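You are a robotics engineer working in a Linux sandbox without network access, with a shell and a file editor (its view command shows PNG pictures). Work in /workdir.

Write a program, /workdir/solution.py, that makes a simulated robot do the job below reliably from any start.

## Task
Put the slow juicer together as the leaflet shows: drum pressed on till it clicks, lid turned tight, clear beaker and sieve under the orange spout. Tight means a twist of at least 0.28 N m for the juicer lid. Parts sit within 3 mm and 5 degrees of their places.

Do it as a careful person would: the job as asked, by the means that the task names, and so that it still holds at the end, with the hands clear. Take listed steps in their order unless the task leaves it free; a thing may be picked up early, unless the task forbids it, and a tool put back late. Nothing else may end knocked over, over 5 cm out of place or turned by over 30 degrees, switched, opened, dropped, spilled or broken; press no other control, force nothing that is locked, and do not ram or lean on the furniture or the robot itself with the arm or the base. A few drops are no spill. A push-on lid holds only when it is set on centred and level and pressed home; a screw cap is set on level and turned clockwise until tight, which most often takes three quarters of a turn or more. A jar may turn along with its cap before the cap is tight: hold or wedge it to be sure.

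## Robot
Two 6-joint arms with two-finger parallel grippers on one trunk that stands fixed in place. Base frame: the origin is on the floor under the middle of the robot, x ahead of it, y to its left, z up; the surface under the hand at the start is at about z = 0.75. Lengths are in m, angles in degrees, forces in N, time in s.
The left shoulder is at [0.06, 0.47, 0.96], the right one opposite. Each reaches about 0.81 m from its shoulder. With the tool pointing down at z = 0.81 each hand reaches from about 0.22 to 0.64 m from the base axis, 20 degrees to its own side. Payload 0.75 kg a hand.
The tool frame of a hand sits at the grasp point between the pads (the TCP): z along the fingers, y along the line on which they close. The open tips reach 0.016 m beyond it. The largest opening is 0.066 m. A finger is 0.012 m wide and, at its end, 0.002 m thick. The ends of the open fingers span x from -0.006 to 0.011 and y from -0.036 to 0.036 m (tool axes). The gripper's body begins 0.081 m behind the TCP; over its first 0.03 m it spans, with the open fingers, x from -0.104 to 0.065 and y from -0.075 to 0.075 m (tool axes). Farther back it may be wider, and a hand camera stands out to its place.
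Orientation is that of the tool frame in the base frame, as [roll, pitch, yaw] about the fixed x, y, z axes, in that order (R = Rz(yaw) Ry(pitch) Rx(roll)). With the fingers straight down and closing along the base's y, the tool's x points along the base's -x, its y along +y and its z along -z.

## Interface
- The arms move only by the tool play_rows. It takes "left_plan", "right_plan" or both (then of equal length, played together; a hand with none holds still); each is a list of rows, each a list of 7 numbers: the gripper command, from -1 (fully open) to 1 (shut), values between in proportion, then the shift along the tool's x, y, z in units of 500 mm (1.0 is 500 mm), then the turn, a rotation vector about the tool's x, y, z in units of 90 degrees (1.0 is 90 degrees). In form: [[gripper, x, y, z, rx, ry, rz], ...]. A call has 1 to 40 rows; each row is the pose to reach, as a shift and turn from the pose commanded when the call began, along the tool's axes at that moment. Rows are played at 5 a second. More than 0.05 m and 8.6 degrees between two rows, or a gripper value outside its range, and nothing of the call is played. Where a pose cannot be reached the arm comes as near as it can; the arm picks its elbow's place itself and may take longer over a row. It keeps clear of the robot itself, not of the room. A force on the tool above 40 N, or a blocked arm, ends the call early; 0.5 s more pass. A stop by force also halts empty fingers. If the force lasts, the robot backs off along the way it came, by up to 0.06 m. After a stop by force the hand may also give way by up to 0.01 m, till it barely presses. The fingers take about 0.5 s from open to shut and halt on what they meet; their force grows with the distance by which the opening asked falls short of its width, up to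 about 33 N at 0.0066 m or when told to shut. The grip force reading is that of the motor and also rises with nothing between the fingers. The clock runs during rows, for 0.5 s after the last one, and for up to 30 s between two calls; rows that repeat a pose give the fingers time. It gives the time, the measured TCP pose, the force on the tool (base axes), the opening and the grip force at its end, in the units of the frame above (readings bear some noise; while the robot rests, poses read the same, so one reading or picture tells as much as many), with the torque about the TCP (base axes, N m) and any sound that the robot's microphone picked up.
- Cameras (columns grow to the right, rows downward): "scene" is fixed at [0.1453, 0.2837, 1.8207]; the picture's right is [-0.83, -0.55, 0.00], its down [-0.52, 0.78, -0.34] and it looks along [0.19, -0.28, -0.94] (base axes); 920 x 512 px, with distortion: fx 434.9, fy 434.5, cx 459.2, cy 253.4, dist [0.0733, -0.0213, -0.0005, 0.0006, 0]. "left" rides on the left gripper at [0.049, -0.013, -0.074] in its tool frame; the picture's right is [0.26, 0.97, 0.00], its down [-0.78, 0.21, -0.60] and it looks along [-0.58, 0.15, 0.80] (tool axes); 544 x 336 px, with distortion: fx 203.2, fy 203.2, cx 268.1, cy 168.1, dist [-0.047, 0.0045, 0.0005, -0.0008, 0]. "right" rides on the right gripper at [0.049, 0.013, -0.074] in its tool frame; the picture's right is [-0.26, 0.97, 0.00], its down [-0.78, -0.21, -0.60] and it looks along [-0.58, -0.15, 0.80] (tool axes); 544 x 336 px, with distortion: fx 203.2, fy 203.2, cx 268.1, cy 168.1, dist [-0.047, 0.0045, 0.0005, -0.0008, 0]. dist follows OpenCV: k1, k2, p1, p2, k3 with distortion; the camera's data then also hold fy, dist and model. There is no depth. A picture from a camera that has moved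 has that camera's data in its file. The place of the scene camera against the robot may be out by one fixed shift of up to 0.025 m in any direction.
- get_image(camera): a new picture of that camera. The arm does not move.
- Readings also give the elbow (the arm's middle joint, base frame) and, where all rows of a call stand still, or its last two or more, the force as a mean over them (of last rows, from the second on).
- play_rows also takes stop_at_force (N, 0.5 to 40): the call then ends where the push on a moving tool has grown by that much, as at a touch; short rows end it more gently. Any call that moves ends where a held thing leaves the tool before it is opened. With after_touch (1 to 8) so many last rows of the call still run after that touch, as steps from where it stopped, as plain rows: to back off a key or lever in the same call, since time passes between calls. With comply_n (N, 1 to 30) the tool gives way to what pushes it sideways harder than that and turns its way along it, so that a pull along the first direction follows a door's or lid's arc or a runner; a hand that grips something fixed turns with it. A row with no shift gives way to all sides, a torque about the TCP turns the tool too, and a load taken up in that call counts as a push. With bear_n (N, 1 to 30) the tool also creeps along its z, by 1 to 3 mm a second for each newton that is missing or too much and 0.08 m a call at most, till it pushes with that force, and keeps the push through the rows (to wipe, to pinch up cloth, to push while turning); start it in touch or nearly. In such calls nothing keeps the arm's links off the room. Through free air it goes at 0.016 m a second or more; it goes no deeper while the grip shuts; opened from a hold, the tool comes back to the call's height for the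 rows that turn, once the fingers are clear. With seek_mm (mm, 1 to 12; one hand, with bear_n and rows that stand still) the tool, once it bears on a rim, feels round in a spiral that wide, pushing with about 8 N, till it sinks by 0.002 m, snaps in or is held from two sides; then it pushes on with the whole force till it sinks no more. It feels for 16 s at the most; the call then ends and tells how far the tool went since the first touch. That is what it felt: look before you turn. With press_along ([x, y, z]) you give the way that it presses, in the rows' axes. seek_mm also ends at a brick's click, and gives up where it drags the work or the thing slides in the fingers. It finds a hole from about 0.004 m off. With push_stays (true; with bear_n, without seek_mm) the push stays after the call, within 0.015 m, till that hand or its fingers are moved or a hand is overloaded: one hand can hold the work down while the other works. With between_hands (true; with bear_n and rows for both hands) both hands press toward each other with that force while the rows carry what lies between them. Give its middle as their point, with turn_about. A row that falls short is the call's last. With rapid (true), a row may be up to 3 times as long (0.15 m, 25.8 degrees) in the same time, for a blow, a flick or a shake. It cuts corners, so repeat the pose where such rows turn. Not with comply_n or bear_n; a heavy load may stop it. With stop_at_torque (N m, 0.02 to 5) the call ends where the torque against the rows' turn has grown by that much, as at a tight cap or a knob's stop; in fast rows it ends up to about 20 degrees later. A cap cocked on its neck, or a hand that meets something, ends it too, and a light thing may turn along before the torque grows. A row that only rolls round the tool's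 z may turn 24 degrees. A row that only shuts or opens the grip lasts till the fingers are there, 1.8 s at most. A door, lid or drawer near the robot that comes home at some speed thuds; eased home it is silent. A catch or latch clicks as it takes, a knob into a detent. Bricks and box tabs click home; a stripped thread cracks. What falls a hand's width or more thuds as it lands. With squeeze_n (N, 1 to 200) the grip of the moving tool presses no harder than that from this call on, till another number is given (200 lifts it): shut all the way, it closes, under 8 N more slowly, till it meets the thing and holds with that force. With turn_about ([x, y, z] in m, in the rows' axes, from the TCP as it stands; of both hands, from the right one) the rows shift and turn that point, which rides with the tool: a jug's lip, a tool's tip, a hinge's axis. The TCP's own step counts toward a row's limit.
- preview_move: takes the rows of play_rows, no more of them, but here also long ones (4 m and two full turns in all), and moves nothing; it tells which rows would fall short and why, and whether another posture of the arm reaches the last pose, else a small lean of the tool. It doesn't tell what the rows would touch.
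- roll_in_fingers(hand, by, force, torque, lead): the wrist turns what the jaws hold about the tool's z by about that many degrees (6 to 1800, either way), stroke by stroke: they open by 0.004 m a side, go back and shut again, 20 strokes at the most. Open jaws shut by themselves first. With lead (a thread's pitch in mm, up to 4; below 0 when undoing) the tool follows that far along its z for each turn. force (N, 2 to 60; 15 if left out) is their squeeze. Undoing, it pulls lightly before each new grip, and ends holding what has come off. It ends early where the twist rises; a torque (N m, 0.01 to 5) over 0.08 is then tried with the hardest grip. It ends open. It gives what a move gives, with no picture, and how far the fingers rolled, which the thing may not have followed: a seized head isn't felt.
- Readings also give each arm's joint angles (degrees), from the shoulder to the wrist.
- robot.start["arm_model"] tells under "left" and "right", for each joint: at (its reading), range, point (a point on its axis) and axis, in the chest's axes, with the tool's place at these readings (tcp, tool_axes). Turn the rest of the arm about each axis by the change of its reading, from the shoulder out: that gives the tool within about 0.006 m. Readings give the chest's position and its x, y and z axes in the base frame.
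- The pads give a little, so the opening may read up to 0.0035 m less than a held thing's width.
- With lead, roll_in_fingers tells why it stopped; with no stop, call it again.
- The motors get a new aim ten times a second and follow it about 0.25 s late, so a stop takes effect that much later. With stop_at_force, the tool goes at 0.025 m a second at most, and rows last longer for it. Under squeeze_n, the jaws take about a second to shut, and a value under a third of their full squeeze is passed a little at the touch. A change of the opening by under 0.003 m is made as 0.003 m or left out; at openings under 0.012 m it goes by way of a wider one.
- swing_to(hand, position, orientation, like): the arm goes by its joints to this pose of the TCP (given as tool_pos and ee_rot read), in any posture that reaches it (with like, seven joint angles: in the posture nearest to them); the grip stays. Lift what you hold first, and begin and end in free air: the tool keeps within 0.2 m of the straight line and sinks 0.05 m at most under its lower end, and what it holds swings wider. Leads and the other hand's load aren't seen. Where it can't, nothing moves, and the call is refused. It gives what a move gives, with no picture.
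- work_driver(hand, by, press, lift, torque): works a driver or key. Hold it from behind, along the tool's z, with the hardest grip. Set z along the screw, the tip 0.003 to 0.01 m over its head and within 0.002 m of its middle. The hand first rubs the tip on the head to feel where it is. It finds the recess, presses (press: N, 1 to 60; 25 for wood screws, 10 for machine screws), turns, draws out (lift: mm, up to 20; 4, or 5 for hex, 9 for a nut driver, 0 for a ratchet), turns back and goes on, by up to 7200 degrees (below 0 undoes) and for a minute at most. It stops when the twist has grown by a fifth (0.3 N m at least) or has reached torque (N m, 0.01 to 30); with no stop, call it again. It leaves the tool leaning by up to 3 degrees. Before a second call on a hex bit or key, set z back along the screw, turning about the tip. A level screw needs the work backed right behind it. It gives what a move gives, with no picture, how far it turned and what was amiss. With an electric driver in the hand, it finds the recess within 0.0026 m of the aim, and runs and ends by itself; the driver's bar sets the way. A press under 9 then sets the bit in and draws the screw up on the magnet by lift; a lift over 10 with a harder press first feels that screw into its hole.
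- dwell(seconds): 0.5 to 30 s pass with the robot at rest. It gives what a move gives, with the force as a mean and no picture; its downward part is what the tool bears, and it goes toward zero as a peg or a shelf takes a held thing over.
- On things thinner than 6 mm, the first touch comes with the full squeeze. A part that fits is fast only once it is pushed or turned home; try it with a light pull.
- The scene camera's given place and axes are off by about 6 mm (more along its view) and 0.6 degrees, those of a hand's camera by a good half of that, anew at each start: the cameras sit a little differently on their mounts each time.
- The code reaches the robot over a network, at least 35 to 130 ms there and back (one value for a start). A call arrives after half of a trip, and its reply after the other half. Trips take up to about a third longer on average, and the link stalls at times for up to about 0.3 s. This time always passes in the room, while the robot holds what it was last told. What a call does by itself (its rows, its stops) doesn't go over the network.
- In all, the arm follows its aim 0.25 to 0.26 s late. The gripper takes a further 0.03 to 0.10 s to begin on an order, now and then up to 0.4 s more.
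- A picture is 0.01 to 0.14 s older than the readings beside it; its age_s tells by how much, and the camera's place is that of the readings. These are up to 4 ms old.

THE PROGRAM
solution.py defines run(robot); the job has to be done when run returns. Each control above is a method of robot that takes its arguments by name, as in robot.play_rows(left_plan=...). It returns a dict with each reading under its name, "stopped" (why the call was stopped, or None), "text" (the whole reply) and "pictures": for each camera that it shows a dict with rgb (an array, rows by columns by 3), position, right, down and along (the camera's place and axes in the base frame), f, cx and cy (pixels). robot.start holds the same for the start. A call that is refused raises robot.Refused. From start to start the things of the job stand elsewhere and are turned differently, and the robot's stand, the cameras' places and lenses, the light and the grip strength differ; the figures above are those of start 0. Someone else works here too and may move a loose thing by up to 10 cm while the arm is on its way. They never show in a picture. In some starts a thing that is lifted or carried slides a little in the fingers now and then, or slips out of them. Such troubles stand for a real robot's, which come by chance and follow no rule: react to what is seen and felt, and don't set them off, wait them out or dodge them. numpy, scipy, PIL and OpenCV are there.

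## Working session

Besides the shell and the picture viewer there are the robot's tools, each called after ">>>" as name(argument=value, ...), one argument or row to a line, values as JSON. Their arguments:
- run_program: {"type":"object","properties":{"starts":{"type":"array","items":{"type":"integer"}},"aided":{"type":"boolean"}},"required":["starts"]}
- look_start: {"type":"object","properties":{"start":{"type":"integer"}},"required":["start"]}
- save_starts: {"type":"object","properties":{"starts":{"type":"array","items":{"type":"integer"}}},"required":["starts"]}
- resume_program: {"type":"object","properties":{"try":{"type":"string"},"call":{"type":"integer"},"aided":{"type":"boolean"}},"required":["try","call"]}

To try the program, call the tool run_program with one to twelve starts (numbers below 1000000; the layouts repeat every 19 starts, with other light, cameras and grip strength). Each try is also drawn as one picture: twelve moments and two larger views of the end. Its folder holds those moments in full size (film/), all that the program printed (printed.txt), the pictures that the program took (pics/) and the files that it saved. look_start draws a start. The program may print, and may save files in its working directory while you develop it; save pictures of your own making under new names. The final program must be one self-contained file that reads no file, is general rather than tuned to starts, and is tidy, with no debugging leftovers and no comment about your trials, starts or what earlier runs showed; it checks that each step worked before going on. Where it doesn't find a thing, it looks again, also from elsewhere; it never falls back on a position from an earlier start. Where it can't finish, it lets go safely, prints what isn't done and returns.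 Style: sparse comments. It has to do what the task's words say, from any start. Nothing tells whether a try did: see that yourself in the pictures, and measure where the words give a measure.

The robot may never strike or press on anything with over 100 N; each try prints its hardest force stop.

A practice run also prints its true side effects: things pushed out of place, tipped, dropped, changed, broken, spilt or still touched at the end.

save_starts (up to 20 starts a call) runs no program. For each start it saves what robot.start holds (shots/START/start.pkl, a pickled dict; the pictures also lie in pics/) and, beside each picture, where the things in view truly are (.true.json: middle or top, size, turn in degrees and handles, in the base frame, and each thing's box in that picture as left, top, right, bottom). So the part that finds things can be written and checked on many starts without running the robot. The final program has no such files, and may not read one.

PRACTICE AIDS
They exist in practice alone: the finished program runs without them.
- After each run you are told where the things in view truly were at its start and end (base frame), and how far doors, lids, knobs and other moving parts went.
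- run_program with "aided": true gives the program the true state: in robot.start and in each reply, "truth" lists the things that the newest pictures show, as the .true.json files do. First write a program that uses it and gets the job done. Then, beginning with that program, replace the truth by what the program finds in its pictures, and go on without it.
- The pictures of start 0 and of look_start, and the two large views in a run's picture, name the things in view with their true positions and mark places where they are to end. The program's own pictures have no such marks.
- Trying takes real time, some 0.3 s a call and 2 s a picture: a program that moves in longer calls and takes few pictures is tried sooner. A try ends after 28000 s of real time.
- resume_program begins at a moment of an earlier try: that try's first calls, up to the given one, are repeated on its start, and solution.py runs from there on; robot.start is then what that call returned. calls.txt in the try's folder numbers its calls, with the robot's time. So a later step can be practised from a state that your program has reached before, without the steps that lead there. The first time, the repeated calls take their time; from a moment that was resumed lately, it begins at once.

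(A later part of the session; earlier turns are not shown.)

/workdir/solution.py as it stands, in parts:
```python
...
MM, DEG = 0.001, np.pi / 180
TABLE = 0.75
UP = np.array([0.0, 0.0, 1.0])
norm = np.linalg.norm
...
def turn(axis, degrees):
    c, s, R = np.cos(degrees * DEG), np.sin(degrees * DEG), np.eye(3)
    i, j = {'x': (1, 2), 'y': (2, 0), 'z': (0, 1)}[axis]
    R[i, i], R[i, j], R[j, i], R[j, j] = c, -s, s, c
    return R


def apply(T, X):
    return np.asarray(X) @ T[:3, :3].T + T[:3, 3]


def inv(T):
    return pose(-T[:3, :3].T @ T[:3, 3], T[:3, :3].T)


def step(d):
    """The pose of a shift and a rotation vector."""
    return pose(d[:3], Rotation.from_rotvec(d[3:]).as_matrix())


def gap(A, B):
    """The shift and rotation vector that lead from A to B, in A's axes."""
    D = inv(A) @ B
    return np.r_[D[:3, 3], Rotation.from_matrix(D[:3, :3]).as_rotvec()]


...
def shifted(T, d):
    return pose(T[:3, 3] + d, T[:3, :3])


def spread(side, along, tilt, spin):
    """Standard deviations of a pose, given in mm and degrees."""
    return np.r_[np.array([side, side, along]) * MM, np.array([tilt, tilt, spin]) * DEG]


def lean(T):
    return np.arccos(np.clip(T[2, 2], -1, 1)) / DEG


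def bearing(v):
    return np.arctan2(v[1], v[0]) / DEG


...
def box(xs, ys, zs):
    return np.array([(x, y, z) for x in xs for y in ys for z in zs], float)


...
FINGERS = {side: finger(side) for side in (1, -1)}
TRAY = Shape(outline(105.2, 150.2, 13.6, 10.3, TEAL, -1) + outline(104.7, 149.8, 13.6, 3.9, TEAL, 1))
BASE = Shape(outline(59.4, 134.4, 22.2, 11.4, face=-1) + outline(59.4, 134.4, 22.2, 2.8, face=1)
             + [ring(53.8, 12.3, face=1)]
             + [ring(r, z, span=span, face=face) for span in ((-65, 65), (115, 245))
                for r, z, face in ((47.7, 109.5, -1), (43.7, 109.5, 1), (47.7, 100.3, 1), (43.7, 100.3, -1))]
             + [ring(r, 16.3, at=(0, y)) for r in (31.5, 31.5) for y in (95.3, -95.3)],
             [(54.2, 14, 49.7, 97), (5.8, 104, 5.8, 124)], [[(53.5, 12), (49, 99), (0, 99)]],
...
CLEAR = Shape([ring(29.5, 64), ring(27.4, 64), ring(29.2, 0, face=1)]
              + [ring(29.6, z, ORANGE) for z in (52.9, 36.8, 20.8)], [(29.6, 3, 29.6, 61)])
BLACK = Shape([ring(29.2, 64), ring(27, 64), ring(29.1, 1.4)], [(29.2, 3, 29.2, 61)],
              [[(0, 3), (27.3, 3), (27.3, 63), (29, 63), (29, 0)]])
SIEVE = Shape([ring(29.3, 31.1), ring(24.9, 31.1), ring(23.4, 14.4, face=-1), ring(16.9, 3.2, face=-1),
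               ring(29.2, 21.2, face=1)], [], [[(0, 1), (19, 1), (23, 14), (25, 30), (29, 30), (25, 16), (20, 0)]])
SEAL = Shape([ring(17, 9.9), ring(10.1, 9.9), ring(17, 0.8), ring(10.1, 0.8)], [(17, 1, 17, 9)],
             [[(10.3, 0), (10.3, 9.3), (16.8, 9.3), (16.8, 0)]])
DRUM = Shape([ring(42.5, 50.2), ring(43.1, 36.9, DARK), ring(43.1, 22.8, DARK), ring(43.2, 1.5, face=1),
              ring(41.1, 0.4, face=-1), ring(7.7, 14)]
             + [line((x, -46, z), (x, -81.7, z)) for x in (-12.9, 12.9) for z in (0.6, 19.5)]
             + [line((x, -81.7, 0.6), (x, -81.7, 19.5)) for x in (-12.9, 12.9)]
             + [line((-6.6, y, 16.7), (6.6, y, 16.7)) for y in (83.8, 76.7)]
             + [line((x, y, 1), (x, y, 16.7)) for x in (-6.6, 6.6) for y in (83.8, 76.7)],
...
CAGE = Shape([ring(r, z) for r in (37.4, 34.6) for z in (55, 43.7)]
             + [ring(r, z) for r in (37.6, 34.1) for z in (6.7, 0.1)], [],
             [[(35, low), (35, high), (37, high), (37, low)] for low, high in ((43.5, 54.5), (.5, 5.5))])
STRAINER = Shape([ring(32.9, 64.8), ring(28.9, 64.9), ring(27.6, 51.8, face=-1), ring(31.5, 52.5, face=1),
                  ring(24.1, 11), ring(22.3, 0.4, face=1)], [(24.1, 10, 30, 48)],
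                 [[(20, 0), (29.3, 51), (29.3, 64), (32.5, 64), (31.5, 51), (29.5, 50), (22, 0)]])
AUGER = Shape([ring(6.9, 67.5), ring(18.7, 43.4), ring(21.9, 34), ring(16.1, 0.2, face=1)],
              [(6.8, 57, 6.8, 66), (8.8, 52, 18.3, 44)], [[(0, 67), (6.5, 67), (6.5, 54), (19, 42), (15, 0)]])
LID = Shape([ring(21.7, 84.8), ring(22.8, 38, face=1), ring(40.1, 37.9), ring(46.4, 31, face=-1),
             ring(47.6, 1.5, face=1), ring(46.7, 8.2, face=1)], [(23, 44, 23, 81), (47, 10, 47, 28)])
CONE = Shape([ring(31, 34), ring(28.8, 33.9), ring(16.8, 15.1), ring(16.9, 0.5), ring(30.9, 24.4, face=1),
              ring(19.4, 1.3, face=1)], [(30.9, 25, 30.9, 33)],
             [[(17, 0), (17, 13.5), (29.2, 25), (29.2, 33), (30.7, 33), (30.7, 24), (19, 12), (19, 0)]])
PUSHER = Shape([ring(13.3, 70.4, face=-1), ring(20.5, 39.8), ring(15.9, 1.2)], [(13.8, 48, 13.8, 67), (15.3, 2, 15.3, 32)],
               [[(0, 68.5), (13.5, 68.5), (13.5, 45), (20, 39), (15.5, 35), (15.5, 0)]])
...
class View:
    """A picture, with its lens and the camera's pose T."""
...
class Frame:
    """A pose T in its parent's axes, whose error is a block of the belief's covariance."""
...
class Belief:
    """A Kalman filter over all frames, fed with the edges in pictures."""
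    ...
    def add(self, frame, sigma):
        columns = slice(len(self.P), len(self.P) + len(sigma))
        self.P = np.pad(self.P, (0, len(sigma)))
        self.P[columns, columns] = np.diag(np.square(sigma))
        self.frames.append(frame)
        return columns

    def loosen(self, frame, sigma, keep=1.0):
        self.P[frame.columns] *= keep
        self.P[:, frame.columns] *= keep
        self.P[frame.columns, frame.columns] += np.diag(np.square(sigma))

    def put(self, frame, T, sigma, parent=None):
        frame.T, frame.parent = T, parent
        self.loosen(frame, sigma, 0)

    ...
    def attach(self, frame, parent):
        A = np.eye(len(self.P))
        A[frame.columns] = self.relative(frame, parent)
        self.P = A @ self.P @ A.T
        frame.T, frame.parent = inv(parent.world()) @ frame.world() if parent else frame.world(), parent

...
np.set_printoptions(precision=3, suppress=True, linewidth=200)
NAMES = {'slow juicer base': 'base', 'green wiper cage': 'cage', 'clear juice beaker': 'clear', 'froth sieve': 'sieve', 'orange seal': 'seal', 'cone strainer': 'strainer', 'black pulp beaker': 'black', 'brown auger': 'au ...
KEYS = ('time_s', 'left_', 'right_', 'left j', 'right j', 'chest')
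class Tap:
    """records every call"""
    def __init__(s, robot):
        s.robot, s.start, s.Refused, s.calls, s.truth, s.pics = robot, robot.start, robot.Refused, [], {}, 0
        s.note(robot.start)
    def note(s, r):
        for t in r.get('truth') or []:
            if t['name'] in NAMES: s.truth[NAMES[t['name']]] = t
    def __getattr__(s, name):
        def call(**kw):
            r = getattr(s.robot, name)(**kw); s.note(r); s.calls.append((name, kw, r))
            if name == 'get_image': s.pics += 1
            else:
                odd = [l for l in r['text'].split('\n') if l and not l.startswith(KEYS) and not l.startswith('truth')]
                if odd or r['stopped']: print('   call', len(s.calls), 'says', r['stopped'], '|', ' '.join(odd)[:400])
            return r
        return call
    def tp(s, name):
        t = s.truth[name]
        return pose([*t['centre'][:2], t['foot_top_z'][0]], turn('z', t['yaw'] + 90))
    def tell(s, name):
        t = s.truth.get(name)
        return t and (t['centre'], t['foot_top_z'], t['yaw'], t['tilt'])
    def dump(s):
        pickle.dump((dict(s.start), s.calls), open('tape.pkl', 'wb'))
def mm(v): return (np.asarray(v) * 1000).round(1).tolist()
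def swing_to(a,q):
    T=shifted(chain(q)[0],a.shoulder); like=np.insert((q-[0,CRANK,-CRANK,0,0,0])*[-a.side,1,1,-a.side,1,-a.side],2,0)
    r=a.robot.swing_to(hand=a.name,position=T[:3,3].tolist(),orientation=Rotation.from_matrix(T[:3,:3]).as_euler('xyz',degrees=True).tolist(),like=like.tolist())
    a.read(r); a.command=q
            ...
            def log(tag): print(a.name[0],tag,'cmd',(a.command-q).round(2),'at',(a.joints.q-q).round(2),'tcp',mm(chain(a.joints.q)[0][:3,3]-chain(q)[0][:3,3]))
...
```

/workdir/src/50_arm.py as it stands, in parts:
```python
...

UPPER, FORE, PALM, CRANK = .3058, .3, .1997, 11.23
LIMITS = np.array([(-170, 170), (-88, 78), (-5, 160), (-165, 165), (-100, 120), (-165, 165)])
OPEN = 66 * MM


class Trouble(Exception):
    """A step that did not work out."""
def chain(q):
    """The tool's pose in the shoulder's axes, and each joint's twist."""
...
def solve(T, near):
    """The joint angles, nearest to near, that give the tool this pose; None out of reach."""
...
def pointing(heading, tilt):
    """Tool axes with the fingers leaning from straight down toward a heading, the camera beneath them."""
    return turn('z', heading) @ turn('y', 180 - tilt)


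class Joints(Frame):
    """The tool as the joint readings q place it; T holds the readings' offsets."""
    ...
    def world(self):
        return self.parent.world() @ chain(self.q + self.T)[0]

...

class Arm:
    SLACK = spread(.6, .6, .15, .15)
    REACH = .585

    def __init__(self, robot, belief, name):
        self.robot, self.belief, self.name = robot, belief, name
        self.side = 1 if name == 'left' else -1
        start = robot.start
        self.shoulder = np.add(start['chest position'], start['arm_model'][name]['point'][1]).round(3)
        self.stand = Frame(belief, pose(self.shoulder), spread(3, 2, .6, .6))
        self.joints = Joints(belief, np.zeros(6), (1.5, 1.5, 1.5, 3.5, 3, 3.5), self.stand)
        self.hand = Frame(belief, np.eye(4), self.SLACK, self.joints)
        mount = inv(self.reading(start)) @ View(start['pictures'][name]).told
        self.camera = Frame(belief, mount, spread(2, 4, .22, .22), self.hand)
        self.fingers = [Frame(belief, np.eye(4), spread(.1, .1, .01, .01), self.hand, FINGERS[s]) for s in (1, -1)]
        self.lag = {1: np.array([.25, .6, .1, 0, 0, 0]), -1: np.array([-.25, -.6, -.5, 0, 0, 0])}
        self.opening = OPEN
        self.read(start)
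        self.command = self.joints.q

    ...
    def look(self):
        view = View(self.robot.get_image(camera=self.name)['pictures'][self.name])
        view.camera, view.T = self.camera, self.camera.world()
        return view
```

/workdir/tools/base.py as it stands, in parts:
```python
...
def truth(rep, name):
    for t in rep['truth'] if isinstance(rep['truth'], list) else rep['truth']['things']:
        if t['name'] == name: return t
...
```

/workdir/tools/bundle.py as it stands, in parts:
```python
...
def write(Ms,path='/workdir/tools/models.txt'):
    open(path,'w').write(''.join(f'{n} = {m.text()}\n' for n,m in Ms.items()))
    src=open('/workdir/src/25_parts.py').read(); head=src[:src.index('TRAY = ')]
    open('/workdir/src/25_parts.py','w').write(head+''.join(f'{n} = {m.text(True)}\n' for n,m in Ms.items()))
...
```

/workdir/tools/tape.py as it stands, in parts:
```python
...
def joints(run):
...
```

```bash
cd /workdir && python3 - <<'E'
s=open('src/50_arm.py').read()
head=s[:s.index('class Arm:')]
head=head.replace("OPEN = 66 * MM\n","OPEN = 66 * MM\nPINCH = np.array([3.8, 0, 12]) * MM\n")
new='''class Lag:
    """How far the command has to lead each soft joint: a filter on its sag and its friction."""

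    def __init__(self):
        self.x = np.array([(0, .25), (-.8, .65), (-.5, .4), (0, .08), (-.1, .08), (0, .08)])
        self.doubt = np.array([(.1, .1), (.4, .25), (.3, .15), (.1, .04), (.15, .04), (.1, .04)])
        self.P = np.array([np.diag(d ** 2) for d in self.doubt])

    @staticmethod
    def terms(q, way):
        upper, fore = np.sin(q[1] * DEG), np.sin((q[1] + q[2]) * DEG)
        load = np.array([1, upper + .6 * fore + .05, .9 * fore + .1, 1, 1, 1])
        return np.c_[load, way * (.3 + .7 * abs(load))]

    def lead(self, q, way):
        return (self.terms(q, way) * self.x).sum(1)

    def age(self, degrees):
        self.P += np.array([np.diag(d ** 2) for d in self.doubt]) * min(.015 + degrees / 200, .3)

    def learn(self, q, way, error):
        for j, h in enumerate(self.terms(q, way)):
            if way[j]:
                gain = self.P[j] @ h / (h @ self.P[j] @ h + (.1 if j < 3 else .25) ** 2)
                self.x[j] += gain * np.clip(error[j], -1.5, 1.5)
                self.P[j] -= np.outer(gain, h @ self.P[j])
        self.x[:, 1] = np.clip(self.x[:, 1], 0, 1.6)


class Arm:
    SLACK = spread(.6, .6, .15, .15)
    REACH = .592

    def __init__(self, robot, belief, name):
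        self.robot, self.belief, self.name = robot, belief, name
        self.side = 1 if name == 'left' else -1
        start = robot.start
        self.shoulder = np.add(start['chest position'], start['arm_model'][name]['point'][1]).round(3)
        self.stand = Frame(belief, pose(self.shoulder), spread(3, 2, .6, .6))
        self.joints = Joints(belief, np.zeros(6), (1.5, 1.5, 1.5, 3.5, 3, 3.5), self.stand)
        self.hand = Frame(belief, np.eye(4), self.SLACK, self.joints)
        mount = inv(self.reading(start)) @ View(start['pictures'][name]).told
        self.camera = Frame(belief, mount, spread(2, 4, .22, .22), self.hand)
        self.fingers = [Frame(belief, np.eye(4), spread(.1, .1, .01, .01), self.hand, FINGERS[s]) for s in (1, -1)]
        self.signs = np.array([-self.side, 1, 1, -self.side, 1, -self.side])
        self.lag, self.opening, self.load = Lag(), OPEN, None
        self.read(start)
        self.command, self.synced = self.joints.q, False

    def reading(self, reply):
        R = Rotation.from_euler('xyz', reply[self.name + '_ee_rot'], degrees=True).as_matrix()
        return pose(reply[self.name + '_tool_pos'], R)

    def read(self, reply):
        rough = np.delete(reply[self.name + '_joint angles'], 2) * self.signs + CRANK
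        q = solve(shifted(self.reading(reply), -self.shoulder), rough)
        q = rough if q is None or norm(q - rough) > 4 else q
        keep = 1.0 if self.joints.q is None else np.exp(-norm(q - self.joints.q) / 40)
        self.joints.q, self.hand.T = q, step(keep * gap(np.eye(4), self.hand.T))
        self.belief.loosen(self.hand, self.SLACK * np.sqrt(1 - keep ** 2), keep)
        self.width, self.reply = reply[self.name + '_width'], reply
        self.force = np.array(reply[self.name + '_contact_force'])
        self.torque = np.array(reply[self.name + '_torque'])
        for finger, side in zip(self.fingers, (1, -1)):
            finger.T = pose((0, side * self.width / 2, 0))

    @property
    def pose(self):
        return self.hand.world()

    def heading(self, point):
        return bearing(point - self.shoulder)

    def angles(self, T, near=None):
        """The readings at which the hand truly has this pose; None where it cannot."""
        near = self.joints.q * [1, 1, 1, .3, 1, .3] if near is None else near
        q = solve(inv(self.stand.world()) @ T @ inv(self.hand.T), near + self.joints.T)
        if q is None:
            return None
        q = q - self.joints.T
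        return q if (q > LIMITS[:, 0]).all() and (q < LIMITS[:, 1]).all() else None

    def pose_at(self, q):
        return self.stand.world() @ chain(q + self.joints.T)[0] @ self.hand.T

    def within_reach(self, T):
        """The pose, drawn toward the shoulder as far as that is needed."""
        wrist = T[:3, 3] - T[:3, 2] * PALM - self.shoulder
        flat = np.hypot(*wrist[:2])
        return shifted(T, wrist * [1, 1, 0] * (min(np.sqrt(max(self.REACH ** 2 - wrist[2] ** 2, 0)), flat) / flat - 1))

    def jump(self, q):
        """Goes to joint readings by an absolute order, after which the command is known again."""
        q = q + self.lag.lead(q, 0)
        T = shifted(chain(q)[0], self.shoulder)
        self.read(self.robot.swing_to(
            hand=self.name, position=T[:3, 3].tolist(), like=np.insert((q - CRANK) * self.signs, 2, 0).tolist(),
            orientation=Rotation.from_matrix(T[:3, :3]).as_euler('xyz', degrees=True).tolist()))
        self.command, self.synced = q, True

    def play(self, commands, **options):
        """Plays joint commands as rows, split where they are too long. False if the call was cut short."""
        path = [self.command]
        for q in commands:
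            d = gap(chain(path[-1])[0], chain(q)[0])
            count = int(max(norm(d[:3]) / .036, norm(d[3:]) / DEG / 6, abs(q - path[-1]).max() / 9)) + 1
            path += list(np.linspace(path[-1], q, count + 1)[1:])
        grip = float(np.clip(1 - 2 * self.opening / OPEN, -1, 1))
        for first in range(1, len(path), 40):
            origin, part = chain(self.command)[0], path[first:first + 40]
            rows = [[grip, *(gap(origin, chain(q)[0]) / ([.5] * 3 + [np.pi / 2] * 3)).tolist()] for q in part]
            reply = self.robot.play_rows(**{self.name + '_plan': rows}, **options)
            self.read(reply)
            self.command = part[-1]
            if reply['stopped'] or 'now the measured' in reply['text']:
                self.command, self.synced = self.joints.q, False
                return False
        return True

    def follow(self, path, free=True, **options):
        """Goes through joint readings, leading each joint by what sag and friction hold it back."""
        start, end = self.joints.q, path[-1]
        moves = np.diff([start, *path], axis=0)
        ways = np.sign(moves) * (abs(moves) * len(path) > .04)
        commands = [q + self.lag.lead(q, way) for q, way in zip(path, ways)]
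        done = self.play(commands + commands[-1:] * 2 + [end + self.lag.lead(end, 0)], **options)
        self.lag.age(norm((end - start)[:3]))
        if done and free:
            self.lag.learn(end, ways[-1], end - self.joints.q)
        return done

    def glide(self, *goals, pace=.012, **options):
        """Moves the hand along straight lines, by pace a row."""
        path, T, q = [], self.pose, self.joints.q
        for goal in goals:
            d = gap(T, goal)
            count = int(max(norm(d[:3]), norm(d[3:]) * .2) / pace) + 1
            for share in np.arange(1, count + 1) / count:
                q = self.angles(T @ step(d * share), q)
                if q is None:
                    raise Trouble(f'the {self.name} arm cannot reach')
                path.append(q)
            T = goal
        return self.follow(path, **options)

    def settle(self, goal, within=.6 * MM, tries=4):
        for _ in range(tries):
            miss = goal[:3, 3] - self.pose[:3, 3]
            if norm(miss * [1, 1, .5]) < within:
                break
            self.glide(goal, pace=.004)

    def grip(self, opening, rows=4, **options):
        self.opening = opening
        self.play([self.command] * rows, **options)

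    def look(self):
        view = View(self.robot.get_image(camera=self.name)['pictures'][self.name])
        view.camera, view.T = self.camera, self.camera.world()
        return view
'''
head=head.replace("UPPER, FORE, PALM, CRANK = .3058, .3, .1997, 11.23\n","UPPER, FORE, PALM = .3058, .3, .1997\nCRANK = np.array([0, 11.23, -11.23, 0, 0, 0])\n")
open('src/50_arm.py','w').write(head+new)
E
cat > src/60_room.py <<'E'


# ---------------------------------------------------------------- keeping clear

def hand_cloud(opening):
    """Points on the fingers and on the gripper's body, in the tool's axes."""
    tip, knee = box((-2, 9), (0, 2), (16,)), np.array([(-13, 4, -24), (-13, 19, -24), (17.5, 4, -24), (17.5, 19, -24)])
    root = box((-32, 28), (8, 28), (-55,))
    blade = np.vstack([np.linspace(tip, knee, 6), np.linspace(knee, root, 4)]).reshape(-1, 3) + [0, opening / MM / 2, 0]
    body = np.vstack([box(np.linspace(-104, 65, 8), np.linspace(-75, 75, 7), (-81,)),
                      box((-104, 65), np.linspace(-75, 75, 5), (-111, -150))])
    return np.vstack([blade, blade * [1, -1, 1], body]) * MM


def gaps(points, posts):
    """The least distance of the points from each upright post (x, y, radius, top)."""
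    aside = norm(points[:, None, :2] - posts[:, :2], axis=2) - posts[:, 2]
    above = points[:, 2:] - posts[:, 3]
    return np.where((aside > 0) & (above > 0), np.hypot(aside, above), np.maximum(aside, above)).min(0)


def crowding(points, posts, margin):
    return (np.maximum(1 - gaps(points, posts) / margin, 0) ** 2).sum()


def strain(q):
    """How awkward a posture is: stretched, folded, or with the wrist near a limit or straight."""
    if q is None:
        return np.inf
    over = np.array([(36 - q[2]) / 14, (q[2] - 138) / 12, (22 - abs(q[4])) / 12, (abs(q[3]) - 85) / 30,
                     (q[4] - 100) / 12, (-15 - q[4]) / 40, (abs(q[5]) - 120) / 25, (-50 - q[1]) / 20])
    return (np.maximum(over, 0) ** 2).sum()


class Thing(Frame):
    """A frame with a shape, and with upright posts (x, y, radius, top) that enclose it."""

    def __init__(self, belief, name, shape, posts):
        super().__init__(belief, None, np.zeros(6), None, shape)
        self.name, self.bulk = name, np.array(posts, float) * MM
        self.height = self.bulk[:, 3].max()

    @property
    def place(self):
        return self.world()[:3, 3]

    def posts(self):
        tops = apply(self.world(), self.bulk[:, [0, 1, 3]])
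        return np.c_[tops[:, :2], self.bulk[:, 2], tops[:, 2]]

    def cloud(self):
        a = np.arange(12) * 30 * DEG
        return np.array([(x + r * c, y + r * s, z) for x, y, r, top in self.bulk for z in (0, top)
                         for c, s in zip(np.cos(a), np.sin(a))])


class Part(Thing):
    """A part, its seat on its host, and how it is held: at height hold, across its middle or by a wall
    that lies reach from its middle. The fit with the host begins entry above the seat."""

    def __init__(self, belief, name, shape, posts, host, seat, entry, hold, width, reach=0, tilts=(20, 45), keyed=False):
        super().__init__(belief, name, shape, posts)
        self.host, self.seat, self.tilts, self.keyed = host, np.array(seat) * MM, tilts, keyed
        self.entry, self.hold, self.width, self.reach = np.array([entry, hold, width, reach]) * MM
        self.opening = min(self.width + 20 * MM, OPEN)
        self.fitted = False

    def goal(self, above=0.0):
        return self.host.world() @ pose(self.seat + above * UP)

    def grasp(self, T, heading, tilt, side):
        R = pointing(heading, tilt)
        return pose(T[:3, 3] + self.hold * UP + side * self.reach * R[:, 1] - R @ PINCH, R)
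E
cat > src/80_job.py <<'E'


# ---------------------------------------------------------------- the job

def drawn_back(T, distance):
    return shifted(T, -distance * T[:3, 2])


def facing(T):
    return bearing(T[:3, 1]) - 90


class Job:
    def __init__(self, robot):
        self.robot, self.belief = robot, Belief()
        b = self.belief
        self.arms = [Arm(robot, b, name) for name in ('left', 'right')]
        self.trays = [Thing(b, side + ' tray', TRAY, [(0, 0, 1, 10)]) for side in ('left', 'right')]
        self.base = base = Thing(b, 'base', BASE, [(0, 0, 54, 110), (0, 0, 7, 127), (0, 90, 60, 17), (0, -90, 60, 17)])
        clear = Part(b, 'clear beaker', CLEAR, [(0, 0, 30, 64)], base, (0, 95, 12), 5, 44, 59)
        black = Part(b, 'black beaker', BLACK, [(0, 0, 30, 64)], base, (0, -95, 12), 5, 44, 59)
        sieve = Part(b, 'sieve', SIEVE, [(0, 0, 30, 31)], clear, (0, 0, 43), 21, 27.5, 59)
        drum = Part(b, 'drum', DRUM, [(0, 0, 43, 50), (0, -55, 16, 20), (0, -72, 16, 20), (0, 55, 9, 17), (0, 77, 9, 17)],
                    base, (0, 0, 100), 26, 36, 2.5, 41.8, keyed=True)
        seal = Part(b, 'seal', SEAL, [(0, 0, 17, 10)], drum, (0, 0, 2.5), 24, 7.5, 34, tilts=(5, 35))
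        cage = Part(b, 'cage', CAGE, [(0, 0, 38, 55)], drum, (0, 0, 2.5), 48, 50, 3, 36)
        strainer = Part(b, 'strainer', STRAINER, [(0, 0, 33, 65)], drum, (0, 0, 2.5), 55, 60, 4, 31)
        auger = Part(b, 'auger', AUGER, [(0, 0, 22, 45), (0, 0, 8, 68)], drum, (0, 0, 5), 63, 62, 13.6, tilts=(20, 50))
        lid = Part(b, 'lid', LID, [(0, 0, 47, 38), (0, 0, 23, 85)], drum, (0, 0, 42), 32, 66, 46, tilts=(35, 55))
        cone = Part(b, 'feed cone', CONE, [(0, 0, 31, 34)], lid, (0, 0, 72), 13, 29.5, 62, tilts=(25, 55))
        pusher = Part(b, 'pusher', PUSHER, [(0, 0, 21, 45), (0, 0, 14, 71)], cone, (0, 0, -20), 54, 60, 27.7, tilts=(30, 60))
        self.parts = [clear, black, sieve, drum, seal, cage, strainer, auger, lid, cone, pusher]
        self.things = [*self.trays, base, *self.parts]

    # ---- moving

    def other(self, arm):
        return self.arms[arm is self.arms[0]]

    def posts(self, *without):
        """What stands about, with the table and the clutter behind the trays."""
        posts = [t.posts() for t in self.things if t.T is not None and t not in without]
        for tray in self.trays:
            if tray.T is not None:
                x, y, _ = tray.place
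                posts += [[(x + .18, y + dy, .06, TABLE + .11), (x + .24, y + dy, .06, TABLE + .27)] for dy in (-.16, -.08, 0, .08, .16)]
        return np.vstack([*posts, [(0, 0, 9, TABLE - 5 * MM)]])

    def cloud(self, arm):
        points = hand_cloud(arm.width)
        return np.vstack([points, apply(arm.load.T, arm.load.cloud())]) if arm.load else points

    def travel(self, arm, goal, rise=0.0):
        """Goes up by rise, then over whatever stands in the way to the goal."""
        start, cloud, posts = arm.within_reach(shifted(arm.pose, rise * UP)), self.cloud(arm), self.posts(arm.load)
        end, routes = arm.angles(goal), []
        if end is None:
            raise Trouble(f'the {arm.name} arm cannot reach')
        low = min(start[2, 3], goal[2, 3])
        for height in low + np.arange(0, .26, .025):
            tops = [arm.within_reach(shifted(T, max(height - T[2, 3], 0) * UP)) for T in (start, goal)]
            corners = [arm.joints.q, arm.angles(start, arm.joints.q), arm.angles(tops[0], arm.joints.q), arm.angles(tops[1], end), end]
            if any(q is None for q in corners):
                continue
            room = min(gaps(apply(arm.pose_at(q), cloud), posts).min() for q in np.linspace(*corners[2:4], 14))
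            routes.append((room, corners))
            if room > .025:
                break
        if not routes:
            raise Trouble(f'the {arm.name} arm finds no way')
        corners, path = max(routes, key=lambda route: route[0])[1], []
        for a, b, pace in zip(corners, corners[1:], (.012, .02, .028, .018)):
            d = gap(chain(a)[0], chain(b)[0])
            if norm(b - a) > .05:
                path += list(np.linspace(a, b, int(max(norm(d[:3]), norm(d[3:]) * .3) / pace) + 2)[1:])
        done = not path or arm.follow(path)
        if done and not arm.synced:
            arm.jump(end)
        return done

    def vantage(self, arm, point, distance, slope, swing=0):
        """A pose from which the hand's camera sees the point just under the fingertips."""
        options, cloud, posts = [], hand_cloud(OPEN), self.posts()
        for more in range(0, 40, 5):
            for farther in np.arange(0, .13, .03):
                for aside in range(-60, 61, 15):
                    R = pointing(arm.heading(point) + swing + aside, slope + more - 23)
                    ray = R @ [-np.sin(14 * DEG), arm.side * .06, np.cos(14 * DEG)]
                    T = pose(point - ray * (distance + farther) - R @ arm.camera.T[:3, 3], R)
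                    options.append(((more / 15) ** 2 + (farther / .05) ** 2 + (aside / 30) ** 2, T))
        best = np.inf, None
        for cost, T in sorted(options, key=lambda option: option[0]):
            if cost < best[0]:
                cost += strain(arm.angles(T)) + 20 * crowding(apply(T, cloud), posts, .035)
                best = min(best, (cost, T), key=lambda option: option[0])
        if best[1] is None:
            raise Trouble(f'the {arm.name} arm finds no place to look from')
        return best[1]

    def park(self, arm):
        q = arm.angles(pose([.27, arm.side * .5, 1.1], pointing(0, 0)))
        self.travel(arm, arm.pose_at(q)) if arm.synced else arm.jump(q)

    # ---- seeing

    def see(self, arm, *things, least=.3):
        view = arm.look()
        return view, self.belief.fit(view, arm.camera, things, least)

    def survey(self, arm, tray):
        for k, (offset, slope, swing) in enumerate(((0, 20, 0), (.06, 35, 15), (-.06, 40, -35))):
            self.travel(arm, self.vantage(arm, tray.place + [0, arm.side * offset, .02], .3 if k == 0 else .24, slope, arm.side * swing))
            view = arm.look()
            self.belief.fit(view, arm.camera, arm.fingers, .2)
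            self.belief.fit(view, arm.camera, [tray], .2)
            yield view

    # ---- holding

    def stance(self, arm, part, T, tilt, side, lift, headings, posts):
        """The cost of holding the part at T with each heading."""
        costs, cloud = [], hand_cloud(part.opening)
        for heading in headings:
            hand = part.grasp(T, heading, tilt, side)
            cost = max(strain(arm.angles(hand)), strain(arm.angles(shifted(hand, lift * UP))))
            if cost < np.inf:
                cost += 4 * crowding(apply(hand, cloud), posts, .016) + ((heading - arm.heading(T[:3, 3])) / 70) ** 2
            costs.append(cost)
        return np.array(costs)

    def choose(self, arm, part):
        """The cost, tilt, wall and the two headings with which the arm best takes the part to its seat."""
        headings, options = np.arange(-130, 61, 10) * arm.side, []
        here, there, posts = part.world(), part.goal(), self.posts(part)
        for tilt in range(part.tilts[0], part.tilts[1] + 1, 5):
            for side in (1, -1) if part.reach else (0,):
                twist = bearing(there[:3, 0]) - bearing(here[:3, 0]) if part.keyed else 0
                take = self.stance(arm, part, here, tilt, side, .03, headings - twist, posts)
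                give = self.stance(arm, part, there, tilt, side, part.entry + .015, headings, posts)
                i, j = (np.argmin(take + give),) * 2 if part.keyed else (np.argmin(take), np.argmin(give))
                options.append((take[i] + give[j] + (tilt - part.tilts[0]) / 15, tilt, side, headings[i] - twist, headings[j]))
        return min(options)

    def carrying(self, arm, part, T, heading):
        """The hand's pose that gives the held part the pose T; a round part may be turned to suit the heading."""
        hand = T @ inv(part.T)
        return hand if part.keyed else T @ pose(R=turn('z', heading - facing(hand))) @ inv(part.T)

    def take(self, arm, part, heading, tilt, side):
        grasp = lambda: part.grasp(part.world(), heading, tilt, side)
        arm.opening = OPEN
        self.travel(arm, drawn_back(grasp(), .075))
        self.see(arm, part)
        arm.opening = part.opening
        clearance = (part.height - part.hold + 14 * MM) / np.cos(tilt * DEG)
        arm.glide(drawn_back(grasp(), clearance))
        self.see(arm, part)
        arm.settle(drawn_back(grasp(), clearance - 3 * MM), 1 * MM, 2)
        arm.glide(grasp(), pace=.005)
        arm.settle(grasp(), 1 * MM, 2)
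        arm.grip(0, 6)
        arm.load = part
        self.belief.attach(part, arm.hand)
        self.belief.loosen(part, spread(1.2, .8, 2, 2))
        arm.glide(shifted(arm.pose, .025 * UP), pace=.005)
        self.see(arm, part)

    def release(self, arm):
        part = arm.load
        arm.grip(part.opening)
        arm.load = None
        self.belief.attach(part, None)
        self.belief.loosen(part, spread(1, 1.5, 2, 1))
        arm.glide(arm.within_reach(drawn_back(arm.pose, part.height - part.hold + .03)), pace=.006)
E
cat > tools/dbg.py <<'E'


# ================================================================ development hooks
import pickle, time, traceback, base64, zlib
np.set_printoptions(precision=3, suppress=True, linewidth=200)
NAMES = {'slow juicer base': 'base', 'green wiper cage': 'cage', 'clear juice beaker': 'clear beaker', 'froth sieve': 'sieve', 'orange seal': 'seal', 'cone strainer': 'strainer', 'black pulp beaker': 'black beaker', 'brown auger': 'auger', 'cream feed cone': 'feed cone', 'black pusher': 'pusher', 'juicing drum': 'drum', 'juicer lid': 'lid', 'left juicer tray': 'left tray', 'right juicer tray': 'right tray'}
KEYS = ('time_s', 'left_', 'right_', 'left j', 'right j', 'chest')
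TAP = None
class Tap:
    """records every call"""
    def __init__(s, robot):
        global TAP; TAP = s
        s.robot, s.start, s.Refused, s.calls, s.truth, s.first, s.log, s.fresh = robot, robot.start, robot.Refused, [], {}, 0, [], set()
        s.note(robot.start)
    @property
    def n(s): return s.first + len(s.calls)
    def note(s, r):
        if r.get('truth'): s.fresh = set()
        for t in r.get('truth') or []:
            if t['name'] in NAMES: s.truth[NAMES[t['name']]] = t; s.fresh.add(NAMES[t['name']])
    def __getattr__(s, name):
        def call(**kw):
            r = getattr(s.robot, name)(**kw); s.note(r)
            s.calls.append((name, kw, {k: v for k, v in r.items() if k != 'pictures' and k != 'text'}, {c: {k: v for k, v in p.items() if k != 'rgb'} for c, p in (r.get('pictures') or {}).items()}))
            if name != 'get_image':
                odd = [l for l in r['text'].split('\n') if l and not l.startswith(KEYS) and not l.startswith('truth')]
                if odd or r['stopped']: print('   call', s.n, 'says', r['stopped'], '|', ' '.join(odd)[:400])
            return r
        return call
    def tp(s, name):
        t = s.truth[name]
        return pose([*t['centre'][:2], t['foot_top_z'][0]], turn('z', t['yaw'] + 90))
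    def tell(s, name):
        t = s.truth.get(name)
        return t and (t['centre'], t['foot_top_z'], t['yaw'], t['tilt'])
    def dump(s):
        start = {k: v for k, v in s.start.items() if k != 'pictures'}
        pickle.dump((start, s.first, s.calls, s.log), open('tape.pkl', 'wb'))
def mm(v): return (np.asarray(v) * 1000).round(1).tolist()
def frozen(job):
    keep = job.robot
    job.robot = None
    for a in job.arms: a.robot = None
    class P(pickle.Pickler):
        def persistent_id(s, o):
            if isinstance(o, Shape): return next((k for k, v in globals().items() if v is o), None) or ('F1' if o is FINGERS[1] else 'F-1')
            if isinstance(o, type) and globals().get(o.__name__) is o and o.__module__ == Job.__module__: return 'class ' + o.__name__
    import io
    f = io.BytesIO(); P(f).dump(job)
    job.robot = keep
    for a in job.arms: a.robot = keep
    return zlib.compress(f.getvalue())
def thawed(data, robot):
    import io
    class U(pickle.Unpickler):
        def persistent_load(s, k): return FINGERS[int(k[1:])] if k in ('F1', 'F-1') else globals()[k.replace('class ', '')]
    job = U(io.BytesIO(zlib.decompress(data))).load(); job.robot = robot
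    for a in job.arms: a.robot = robot
    return job
def checkpoint(job, tag):
    open(f'state_{TAP.n}_{tag.replace(" ", "_")}.bin', 'wb').write(frozen(job)); print(f'== [{TAP.n}] {tag}  cpu {time.process_time():.0f}')
_fit = Belief.fit
def fit(self, view, camera, things, least=0.0):
    before = [inv(camera.world()) @ t.world() for t in things]
    out = _fit(self, view, camera, things, least)
    names = [getattr(t, 'name', 'finger') for t in things]
    TAP.log.append(('fit', getattr(view, 'n', None), names, out, camera.world(), [(getattr(f, 'name', None) or ('F1' if f.shape is FINGERS[1] else 'F-1'), f.world()) for f in self.frames if f.shape and f.T is not None]))
    if VERBOSE and names[0] != 'finger': print('   fit', getattr(view, 'n', None), getattr(view, 'who', ''), '; '.join(f'{n} {c}/{s:.2f} d{norm((inv(camera.world()) @ t.world())[:3, 3] - B[:3, 3]) * 1000:.1f}' for n, (c, s), t, B in zip(names, out, things, before)))
    return out
Belief.fit = fit
_look = Arm.look
def look(self):
    v = _look(self); v.n, v.who = TAP.n, self.name[0]; TAP.log.append(('look', v.n, self.name, self.joints.q, self.width)); return v
Arm.look = look
_follow = Arm.follow
def follow(self, path, free=True, **o):
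    q0 = self.joints.q; x = self.lag.x.copy(); r = _follow(self, path, free, **o)
    miss = chain(self.joints.q)[0][:3, 3] - chain(path[-1])[0][:3, 3]
    TAP.log.append(('move', TAP.n, self.name, q0, np.array(path), self.joints.q, x, free, self.force, self.load and self.load.name))
    if VERBOSE > 1: print('     move', TAP.n, self.name[0], len(path), 'by', mm(chain(path[-1])[0][:3, 3] - chain(q0)[0][:3, 3]), 'miss', mm(miss), (self.joints.q - path[-1]).round(2), 'F', self.force.tolist(), 'w', mm(self.width))
    return r
Arm.follow = follow
VERBOSE = 2
STATE = None
E
cat > tools/build.py <<'E'
"""build.py [dbg xN] [RUN:CALL]"""
import glob,sys,base64
src=''.join(open(f).read() for f in sorted(glob.glob('/workdir/src/*.py')))
for extra in sys.argv[1:]:
    if ':' in extra:
        run,call=extra.split(':'); f=glob.glob(f'/workdir/runs/{run}*/state_{call}_*.bin')[0]; print(f)
        src+=f'\nSTATE = ({call}, {base64.b64encode(open(f,"rb").read())!r})\n'
    else: src+='\n'+open('/workdir/tools/'+extra+'.py').read()
compile(src,'solution.py','exec'); open('/workdir/solution.py','w').write(src); print(len(src.split('\n')),'lines')
E
cat > tools/x3.py <<'E'
def rel(job,part):
    t=TAP; b=t.tp('base'); return part.name,'true',mm(apply(inv(b),t.tp(part.name)[:3,3])),t.truth[part.name]['tilt'],t.truth[part.name]['yaw'],'belief',mm(apply(inv(job.base.world()),part.place)),round(lean(part.world()),1)
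def begin(job):
    tap=TAP; b=job.belief
    for a in job.arms: job.park(a)
    tap.get_image(camera='scene')
    for t in job.things:
        if t.name in tap.truth: b.put(t,tap.tp(t.name),spread(8,.5,.1,2))
    for t in job.trays+[job.base]: t.T[2,3]=TABLE
    for a,tray in zip(job.arms,job.trays):
        for v in job.survey(a,tray):
            for p in job.parts:
                if p.T is None and p.name in tap.truth: b.put(p,tap.tp(p.name),spread(8,.5,.1,2))
                if p.T is not None and norm(p.place-tray.place)<.2: b.fit(v,a.camera,[p],.3)
    print([(t.name,mm(t.place-tap.tp(t.name)[:3,3])) for t in job.things])
def drag(job):
    base=job.base; arm=job.arms[int(base.place[1]<0)]; b=job.belief
    for swing,slope in ((0,45),(arm.side*30,55)):
        job.travel(arm,job.vantage(arm,base.place+[0,0,.06],.22,slope,swing)); job.see(arm,base)
    y=np.mean([t.place[1] for t in job.trays]); front=np.mean([t.place[0] for t in job.trays])-.105
    goal=np.array([max(front+.07,.06+np.sqrt(.575**2-(.47+abs(y))**2) if abs(y)<.1 else 0,.3),y,TABLE])
    print('drag from',base.place,'to',goal)
    if base.place[0]-goal[0]<.01: return
    heading=arm.heading(base.place)
    def grasp(tilt): R=pointing(heading,tilt); return pose(base.place+[0,0,.116]-R@PINCH,R)
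    tilt=next(t for t in range(35,75,3) if strain(arm.angles(grasp(t)))<.3); print('tilt',tilt)
    arm.opening=.035; job.travel(arm,drawn_back(grasp(tilt),.05)); job.see(arm,base)
    arm.glide(grasp(tilt),pace=.006); arm.settle(grasp(tilt),1.5*MM,2); arm.grip(0,5); print('w',arm.width)
    b.attach(base,arm.hand); held=inv(base.world())@arm.pose; push=np.zeros(6); want=arm.pose
    end=pose(goal)@held
    for k in range(12):
        d=end[:3,3]-arm.pose[:3,3]
        if abs(d[0])<.006: break
        n=min(1,.025/abs(d[0])); dq=gap(arm.pose,end)
        want=shifted(pose(arm.pose[:3,3],(arm.pose@step(dq*.5))[:3,:3]),[d[0]*n,d[1]*.7,d[2]])
        q=arm.angles(want,arm.joints.q)
        arm.follow(list(np.linspace(arm.joints.q,q,6)[1:]+push),free=False)
        push=push+.6*(q-arm.joints.q)
        if k%2: b.loosen(base,spread(1,1,2,2)); job.see(arm,base); print(TAP.tell('base'),base.place,lean(base.world()),push.round(1))
    arm.glide(arm.pose,free=False); arm.grip(.035)
    b.attach(base,None); T=base.world(); b.put(base,pose([*T[:2,3],TABLE],turn('z',bearing(T[:3,0]))),spread(4,.3,.1,3))
    arm.glide(drawn_back(arm.pose,.05)); arm.opening=OPEN; job.see(arm,base); print(TAP.tell('base'),base.place,bearing(base.world()[:3,0]))
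    for a in (arm,job.other(arm)):
        for swing,slope in ((a.side*30,60),(-a.side*20,40)):
            job.travel(a,job.vantage(a,base.place+[0,0,.06],.24,slope,swing)); job.see(a,base)
    print(TAP.tell('base'),base.place)
def hosts(job,part):
    out=[]; h=part.host
    while h is not job.base: out.append(h); h=h.host
    return out+[job.base]
def fit_in(job,part,deeper=.004):
    arm=min(job.arms,key=lambda a:norm(a.shoulder-part.place)); eye=job.other(arm); b=job.belief
    cost,tilt,side,h0,h1=job.choose(arm,part); print(part.name,arm.name,'cost %.2f'%cost,tilt,side,h0,h1)
    eye.opening=OPEN; job.travel(eye,job.vantage(eye,part.goal(part.entry)[:3,3],.21,65,eye.side*20),.02)
    job.take(arm,part,h0,tilt,side); print('held w',arm.width,TAP.tell(part.name),part.place,lean(part.world()))
    at=lambda h:job.carrying(arm,part,part.goal(h),h1); H=hosts(job,part)
    job.travel(arm,arm.within_reach(shifted(drawn_back(at(part.entry+.012),.02),[0,0,0])))
    job.see(arm,part,*H); arm.glide(at(part.entry+.008),pace=.006)
    job.see(arm,part,*H); job.see(eye,part,*H); print(*rel(job,part))
    checkpoint(job,'over '+part.name)
    arm.settle(at(part.entry+.003))
    h=part.entry
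    while h>-deeper:
        h=max(h-(.005 if h<.015 or part.entry-h<.005 else .012),-deeper); arm.glide(at(h),pace=.003,free=False)
        off=gap(part.goal(),part.world()); print('  want',mm(h),'at',mm(off[:3]),arm.force)
        if off[2]>h+.004: break
    b.loosen(part,spread(1,2,2,1)); job.see(eye,part,*H); job.see(arm,part,*H); print(*rel(job,part))
    job.release(arm); job.see(arm,part,*H); job.see(eye,part,*H); print('RESULT',*rel(job,part))
def run(robot):
    tap=Tap(robot)
    try:
        if STATE: tap.first=STATE[0]; job=thawed(base64.b64decode(STATE[1]),tap)
        else:
            job=Job(tap); begin(job); checkpoint(job,'surveyed'); drag(job)
        for part in job.parts[:4]:
            if not part.fitted:
                checkpoint(job,'before '+part.name); fit_in(job,part); part.fitted=True
        checkpoint(job,'end')
    except Exception: traceback.print_exc(); print(traceback.format_exc())
    tap.dump()
E
python3 tools/build.py dbg x3
```

```text
1048 lines
```

>>> run_program(
  starts=[5],
  aided=true,
)

```text
start 5: the program ran to its end; ended at 230 s after 128 calls; force stops 0; side effects: none; picture: runs/010_start5/film.png
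truly, at the start (base frame, m): slow juicer base middle [0.55, 0.005, 0.813], turned -90.0 degrees; green wiper cage middle [0.499, 0.208, 0.781], turned -90.0 degrees; clear juice beaker middle [0.387, 0.414, 0.786], turned -90.0 degrees; froth sieve middle [0.387, 0.32, 0.769], turned -90.0 degrees; orange seal middle [0.387, 0.238, 0.759], turned -90.0 degrees; cone strainer middle [0.496, -0.321, 0.786], turned -90.0 degrees; black pulp beaker middle [0.496, -0.415, 0.786], turned -90.0 degrees; brown auger middle [0.378, -0.205, 0.788], turned -90.0 degrees; cream feed cone middle [0.384, -0.297, 0.771], turned -90.0 degrees; black pusher middle [0.384, -0.391, 0.79], turned -90.0 degrees; juicing drum middle [0.499, 0.365, 0.779], turned -90.0 degrees; juicer lid middle [0.49, -0.211, 0.796], turned -90.0 degrees; right juicer tray middle [0.44, -0.305, 0.756], turned -90.0 degrees; left juicer tray middle [0.445, 0.31, 0.756], turned -90.0 degrees; bar spoon middle [0.575, -0.36, 0.754], turned 88.0 degrees; blue ice cream ball middle [0.663, -0.27, 0.779], turned -10.0 degrees
truly, at the end (base frame, m): slow juicer base middle [0.434, -0.004, 0.813], turned -97.0 degrees; green wiper cage middle [0.499, 0.208, 0.781], turned -90.0 degrees; clear juice beaker middle [0.447, 0.089, 0.794], turned -120.0 degrees; froth sieve middle [0.387, 0.32, 0.769], turned -90.0 degrees; orange seal middle [0.387, 0.238, 0.759], turned -90.0 degrees; cone strainer middle [0.496, -0.321, 0.786], turned -90.0 degrees; black pulp beaker middle [0.423, -0.097, 0.794], turned -52.0 degrees; brown auger middle [0.378, -0.205, 0.788], turned -90.0 degrees; cream feed cone middle [0.384, -0.297, 0.771], turned -90.0 degrees; black pusher middle [0.384, -0.391, 0.79], turned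 -90.0 degrees; juicing drum middle [0.499, 0.365, 0.779], turned -90.0 degrees; juicer lid middle [0.49, -0.211, 0.796], turned -90.0 degrees; mug middle [0.62, 0.395, 0.797], turned 110.0 degrees; opened yoghurt bottle middle [0.765, 0.3, 0.799], turned 80.0 degrees; left juicer tray middle [0.445, 0.31, 0.756], turned -90.0 degrees; juicer leaflet middle [0.755, 0.005, 0.883], turned -90.0 degrees
   call 120 says None | stops so far: 1
     move 120 l 28 by [-84.6, 38.3, -56.7] miss [82.6, -37.9, 58.8] [ -4.69   7.38 -29.88  26.29  25.67 -26.4 ] F [1.3, -0.2, 1.2] w 66.0
   call 121 says None | stops so far: 1
     move 121 l 24 by [-78.8, 34.0, -73.5] miss [75.6, -28.9, 51.3] [ -3.81   6.28 -27.72  29.77  25.56 -29.39] F [0.0, 0.9, -3.9] w 66.0
   call 122 says None | stops so far: 1
     move 122 l 25 by [-75.6, 28.9, -51.3] miss [79.0, -27.5, 63.2] [ -3.57   4.51 -27.3   29.95  24.98 -29.49] F [-5.8, 1.9, -1.4] w 66.0
   call 123 says None | stops so far: 1
     move 123 l 28 by [-79.0, 27.5, -63.2] miss [77.8, -26.3, 62.2] [ -3.53   4.5  -27.1   30.12  25.05 -29.95] F [-3.9, 0.4, -3.5] w 66.0
   call 124 says None | stops so far: 1
   call 125 says None | stops so far: 1
     move 125 l 6 by [-0.2, -0.4, 25.0] miss [79.4, -45.9, 62.2] [ -3.44  16.75 -40.85   6.55  28.95  -3.95] F [6.2, -2.6, 2.5] w 0.0
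   fit 126 l sieve 0/0.00 d0.0
held w 0.0 ([0.387, 0.32, 0.769], [0.754, 0.785], -90.0, 0) [0.465 0.29  0.85 ] 7.278454749250202
   call 127 says None | left hand out of reach, approached as far as the arm can: row 2 (row 2: the arm is stretched; short by 0.008 m and 0.0 degrees) stops so far: 1
     move 127 l 10 by [-42.0, -176.7, 17.5] miss [81.9, 154.0, 17.5] [ 15.82   7.17 -17.96   3.47  16.34   9.96] F [-5.5, 3.1, -0.9] w 0.0
   fit 128 l sieve 0/0.00 d0.0; clear beaker 349/0.00 d0.0; base 284/0.00 d0.0
Traceback (most recent call last):
  File "solution.py", line 1044, in run
    checkpoint(job,'before '+part.name); fit_in(job,part); part.fitted=True
                                         ~~~~~~^^^^^^^^^^
  File "solution.py", line 1025, in fit_in
    job.see(arm,part,*H); arm.glide(at(part.entry+.008),pace=.006)
                          ~~~~~~~~~^^^^^^^^^^^^^^^^^^^^^^^^^^^^^^^
  File "solution.py", line 615, in glide
    raise Trouble(f'the {self.name} arm cannot reach')
<run_path>.Trouble: the left arm cannot reach
Traceback (most recent call last):
  File "solution.py", line 1044, in run
    checkpoint(job,'before '+part.name); fit_in(job,part); part.fitted=True
                                         ~~~~~~^^^^^^^^^^
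  File "solution.py", line 1025, in fit_in
    job.see(arm,part,*H); arm.glide(at(part.entry+.008),pace=.006)
                          ~~~~~~~~~^^^^^^^^^^^^^^^^^^^^^^^^^^^^^^^
  File "solution.py", line 615, in glide
    raise Trouble(f'the {self.name} arm cannot reach')
<run_path>.Trouble: the left arm cannot reach
```

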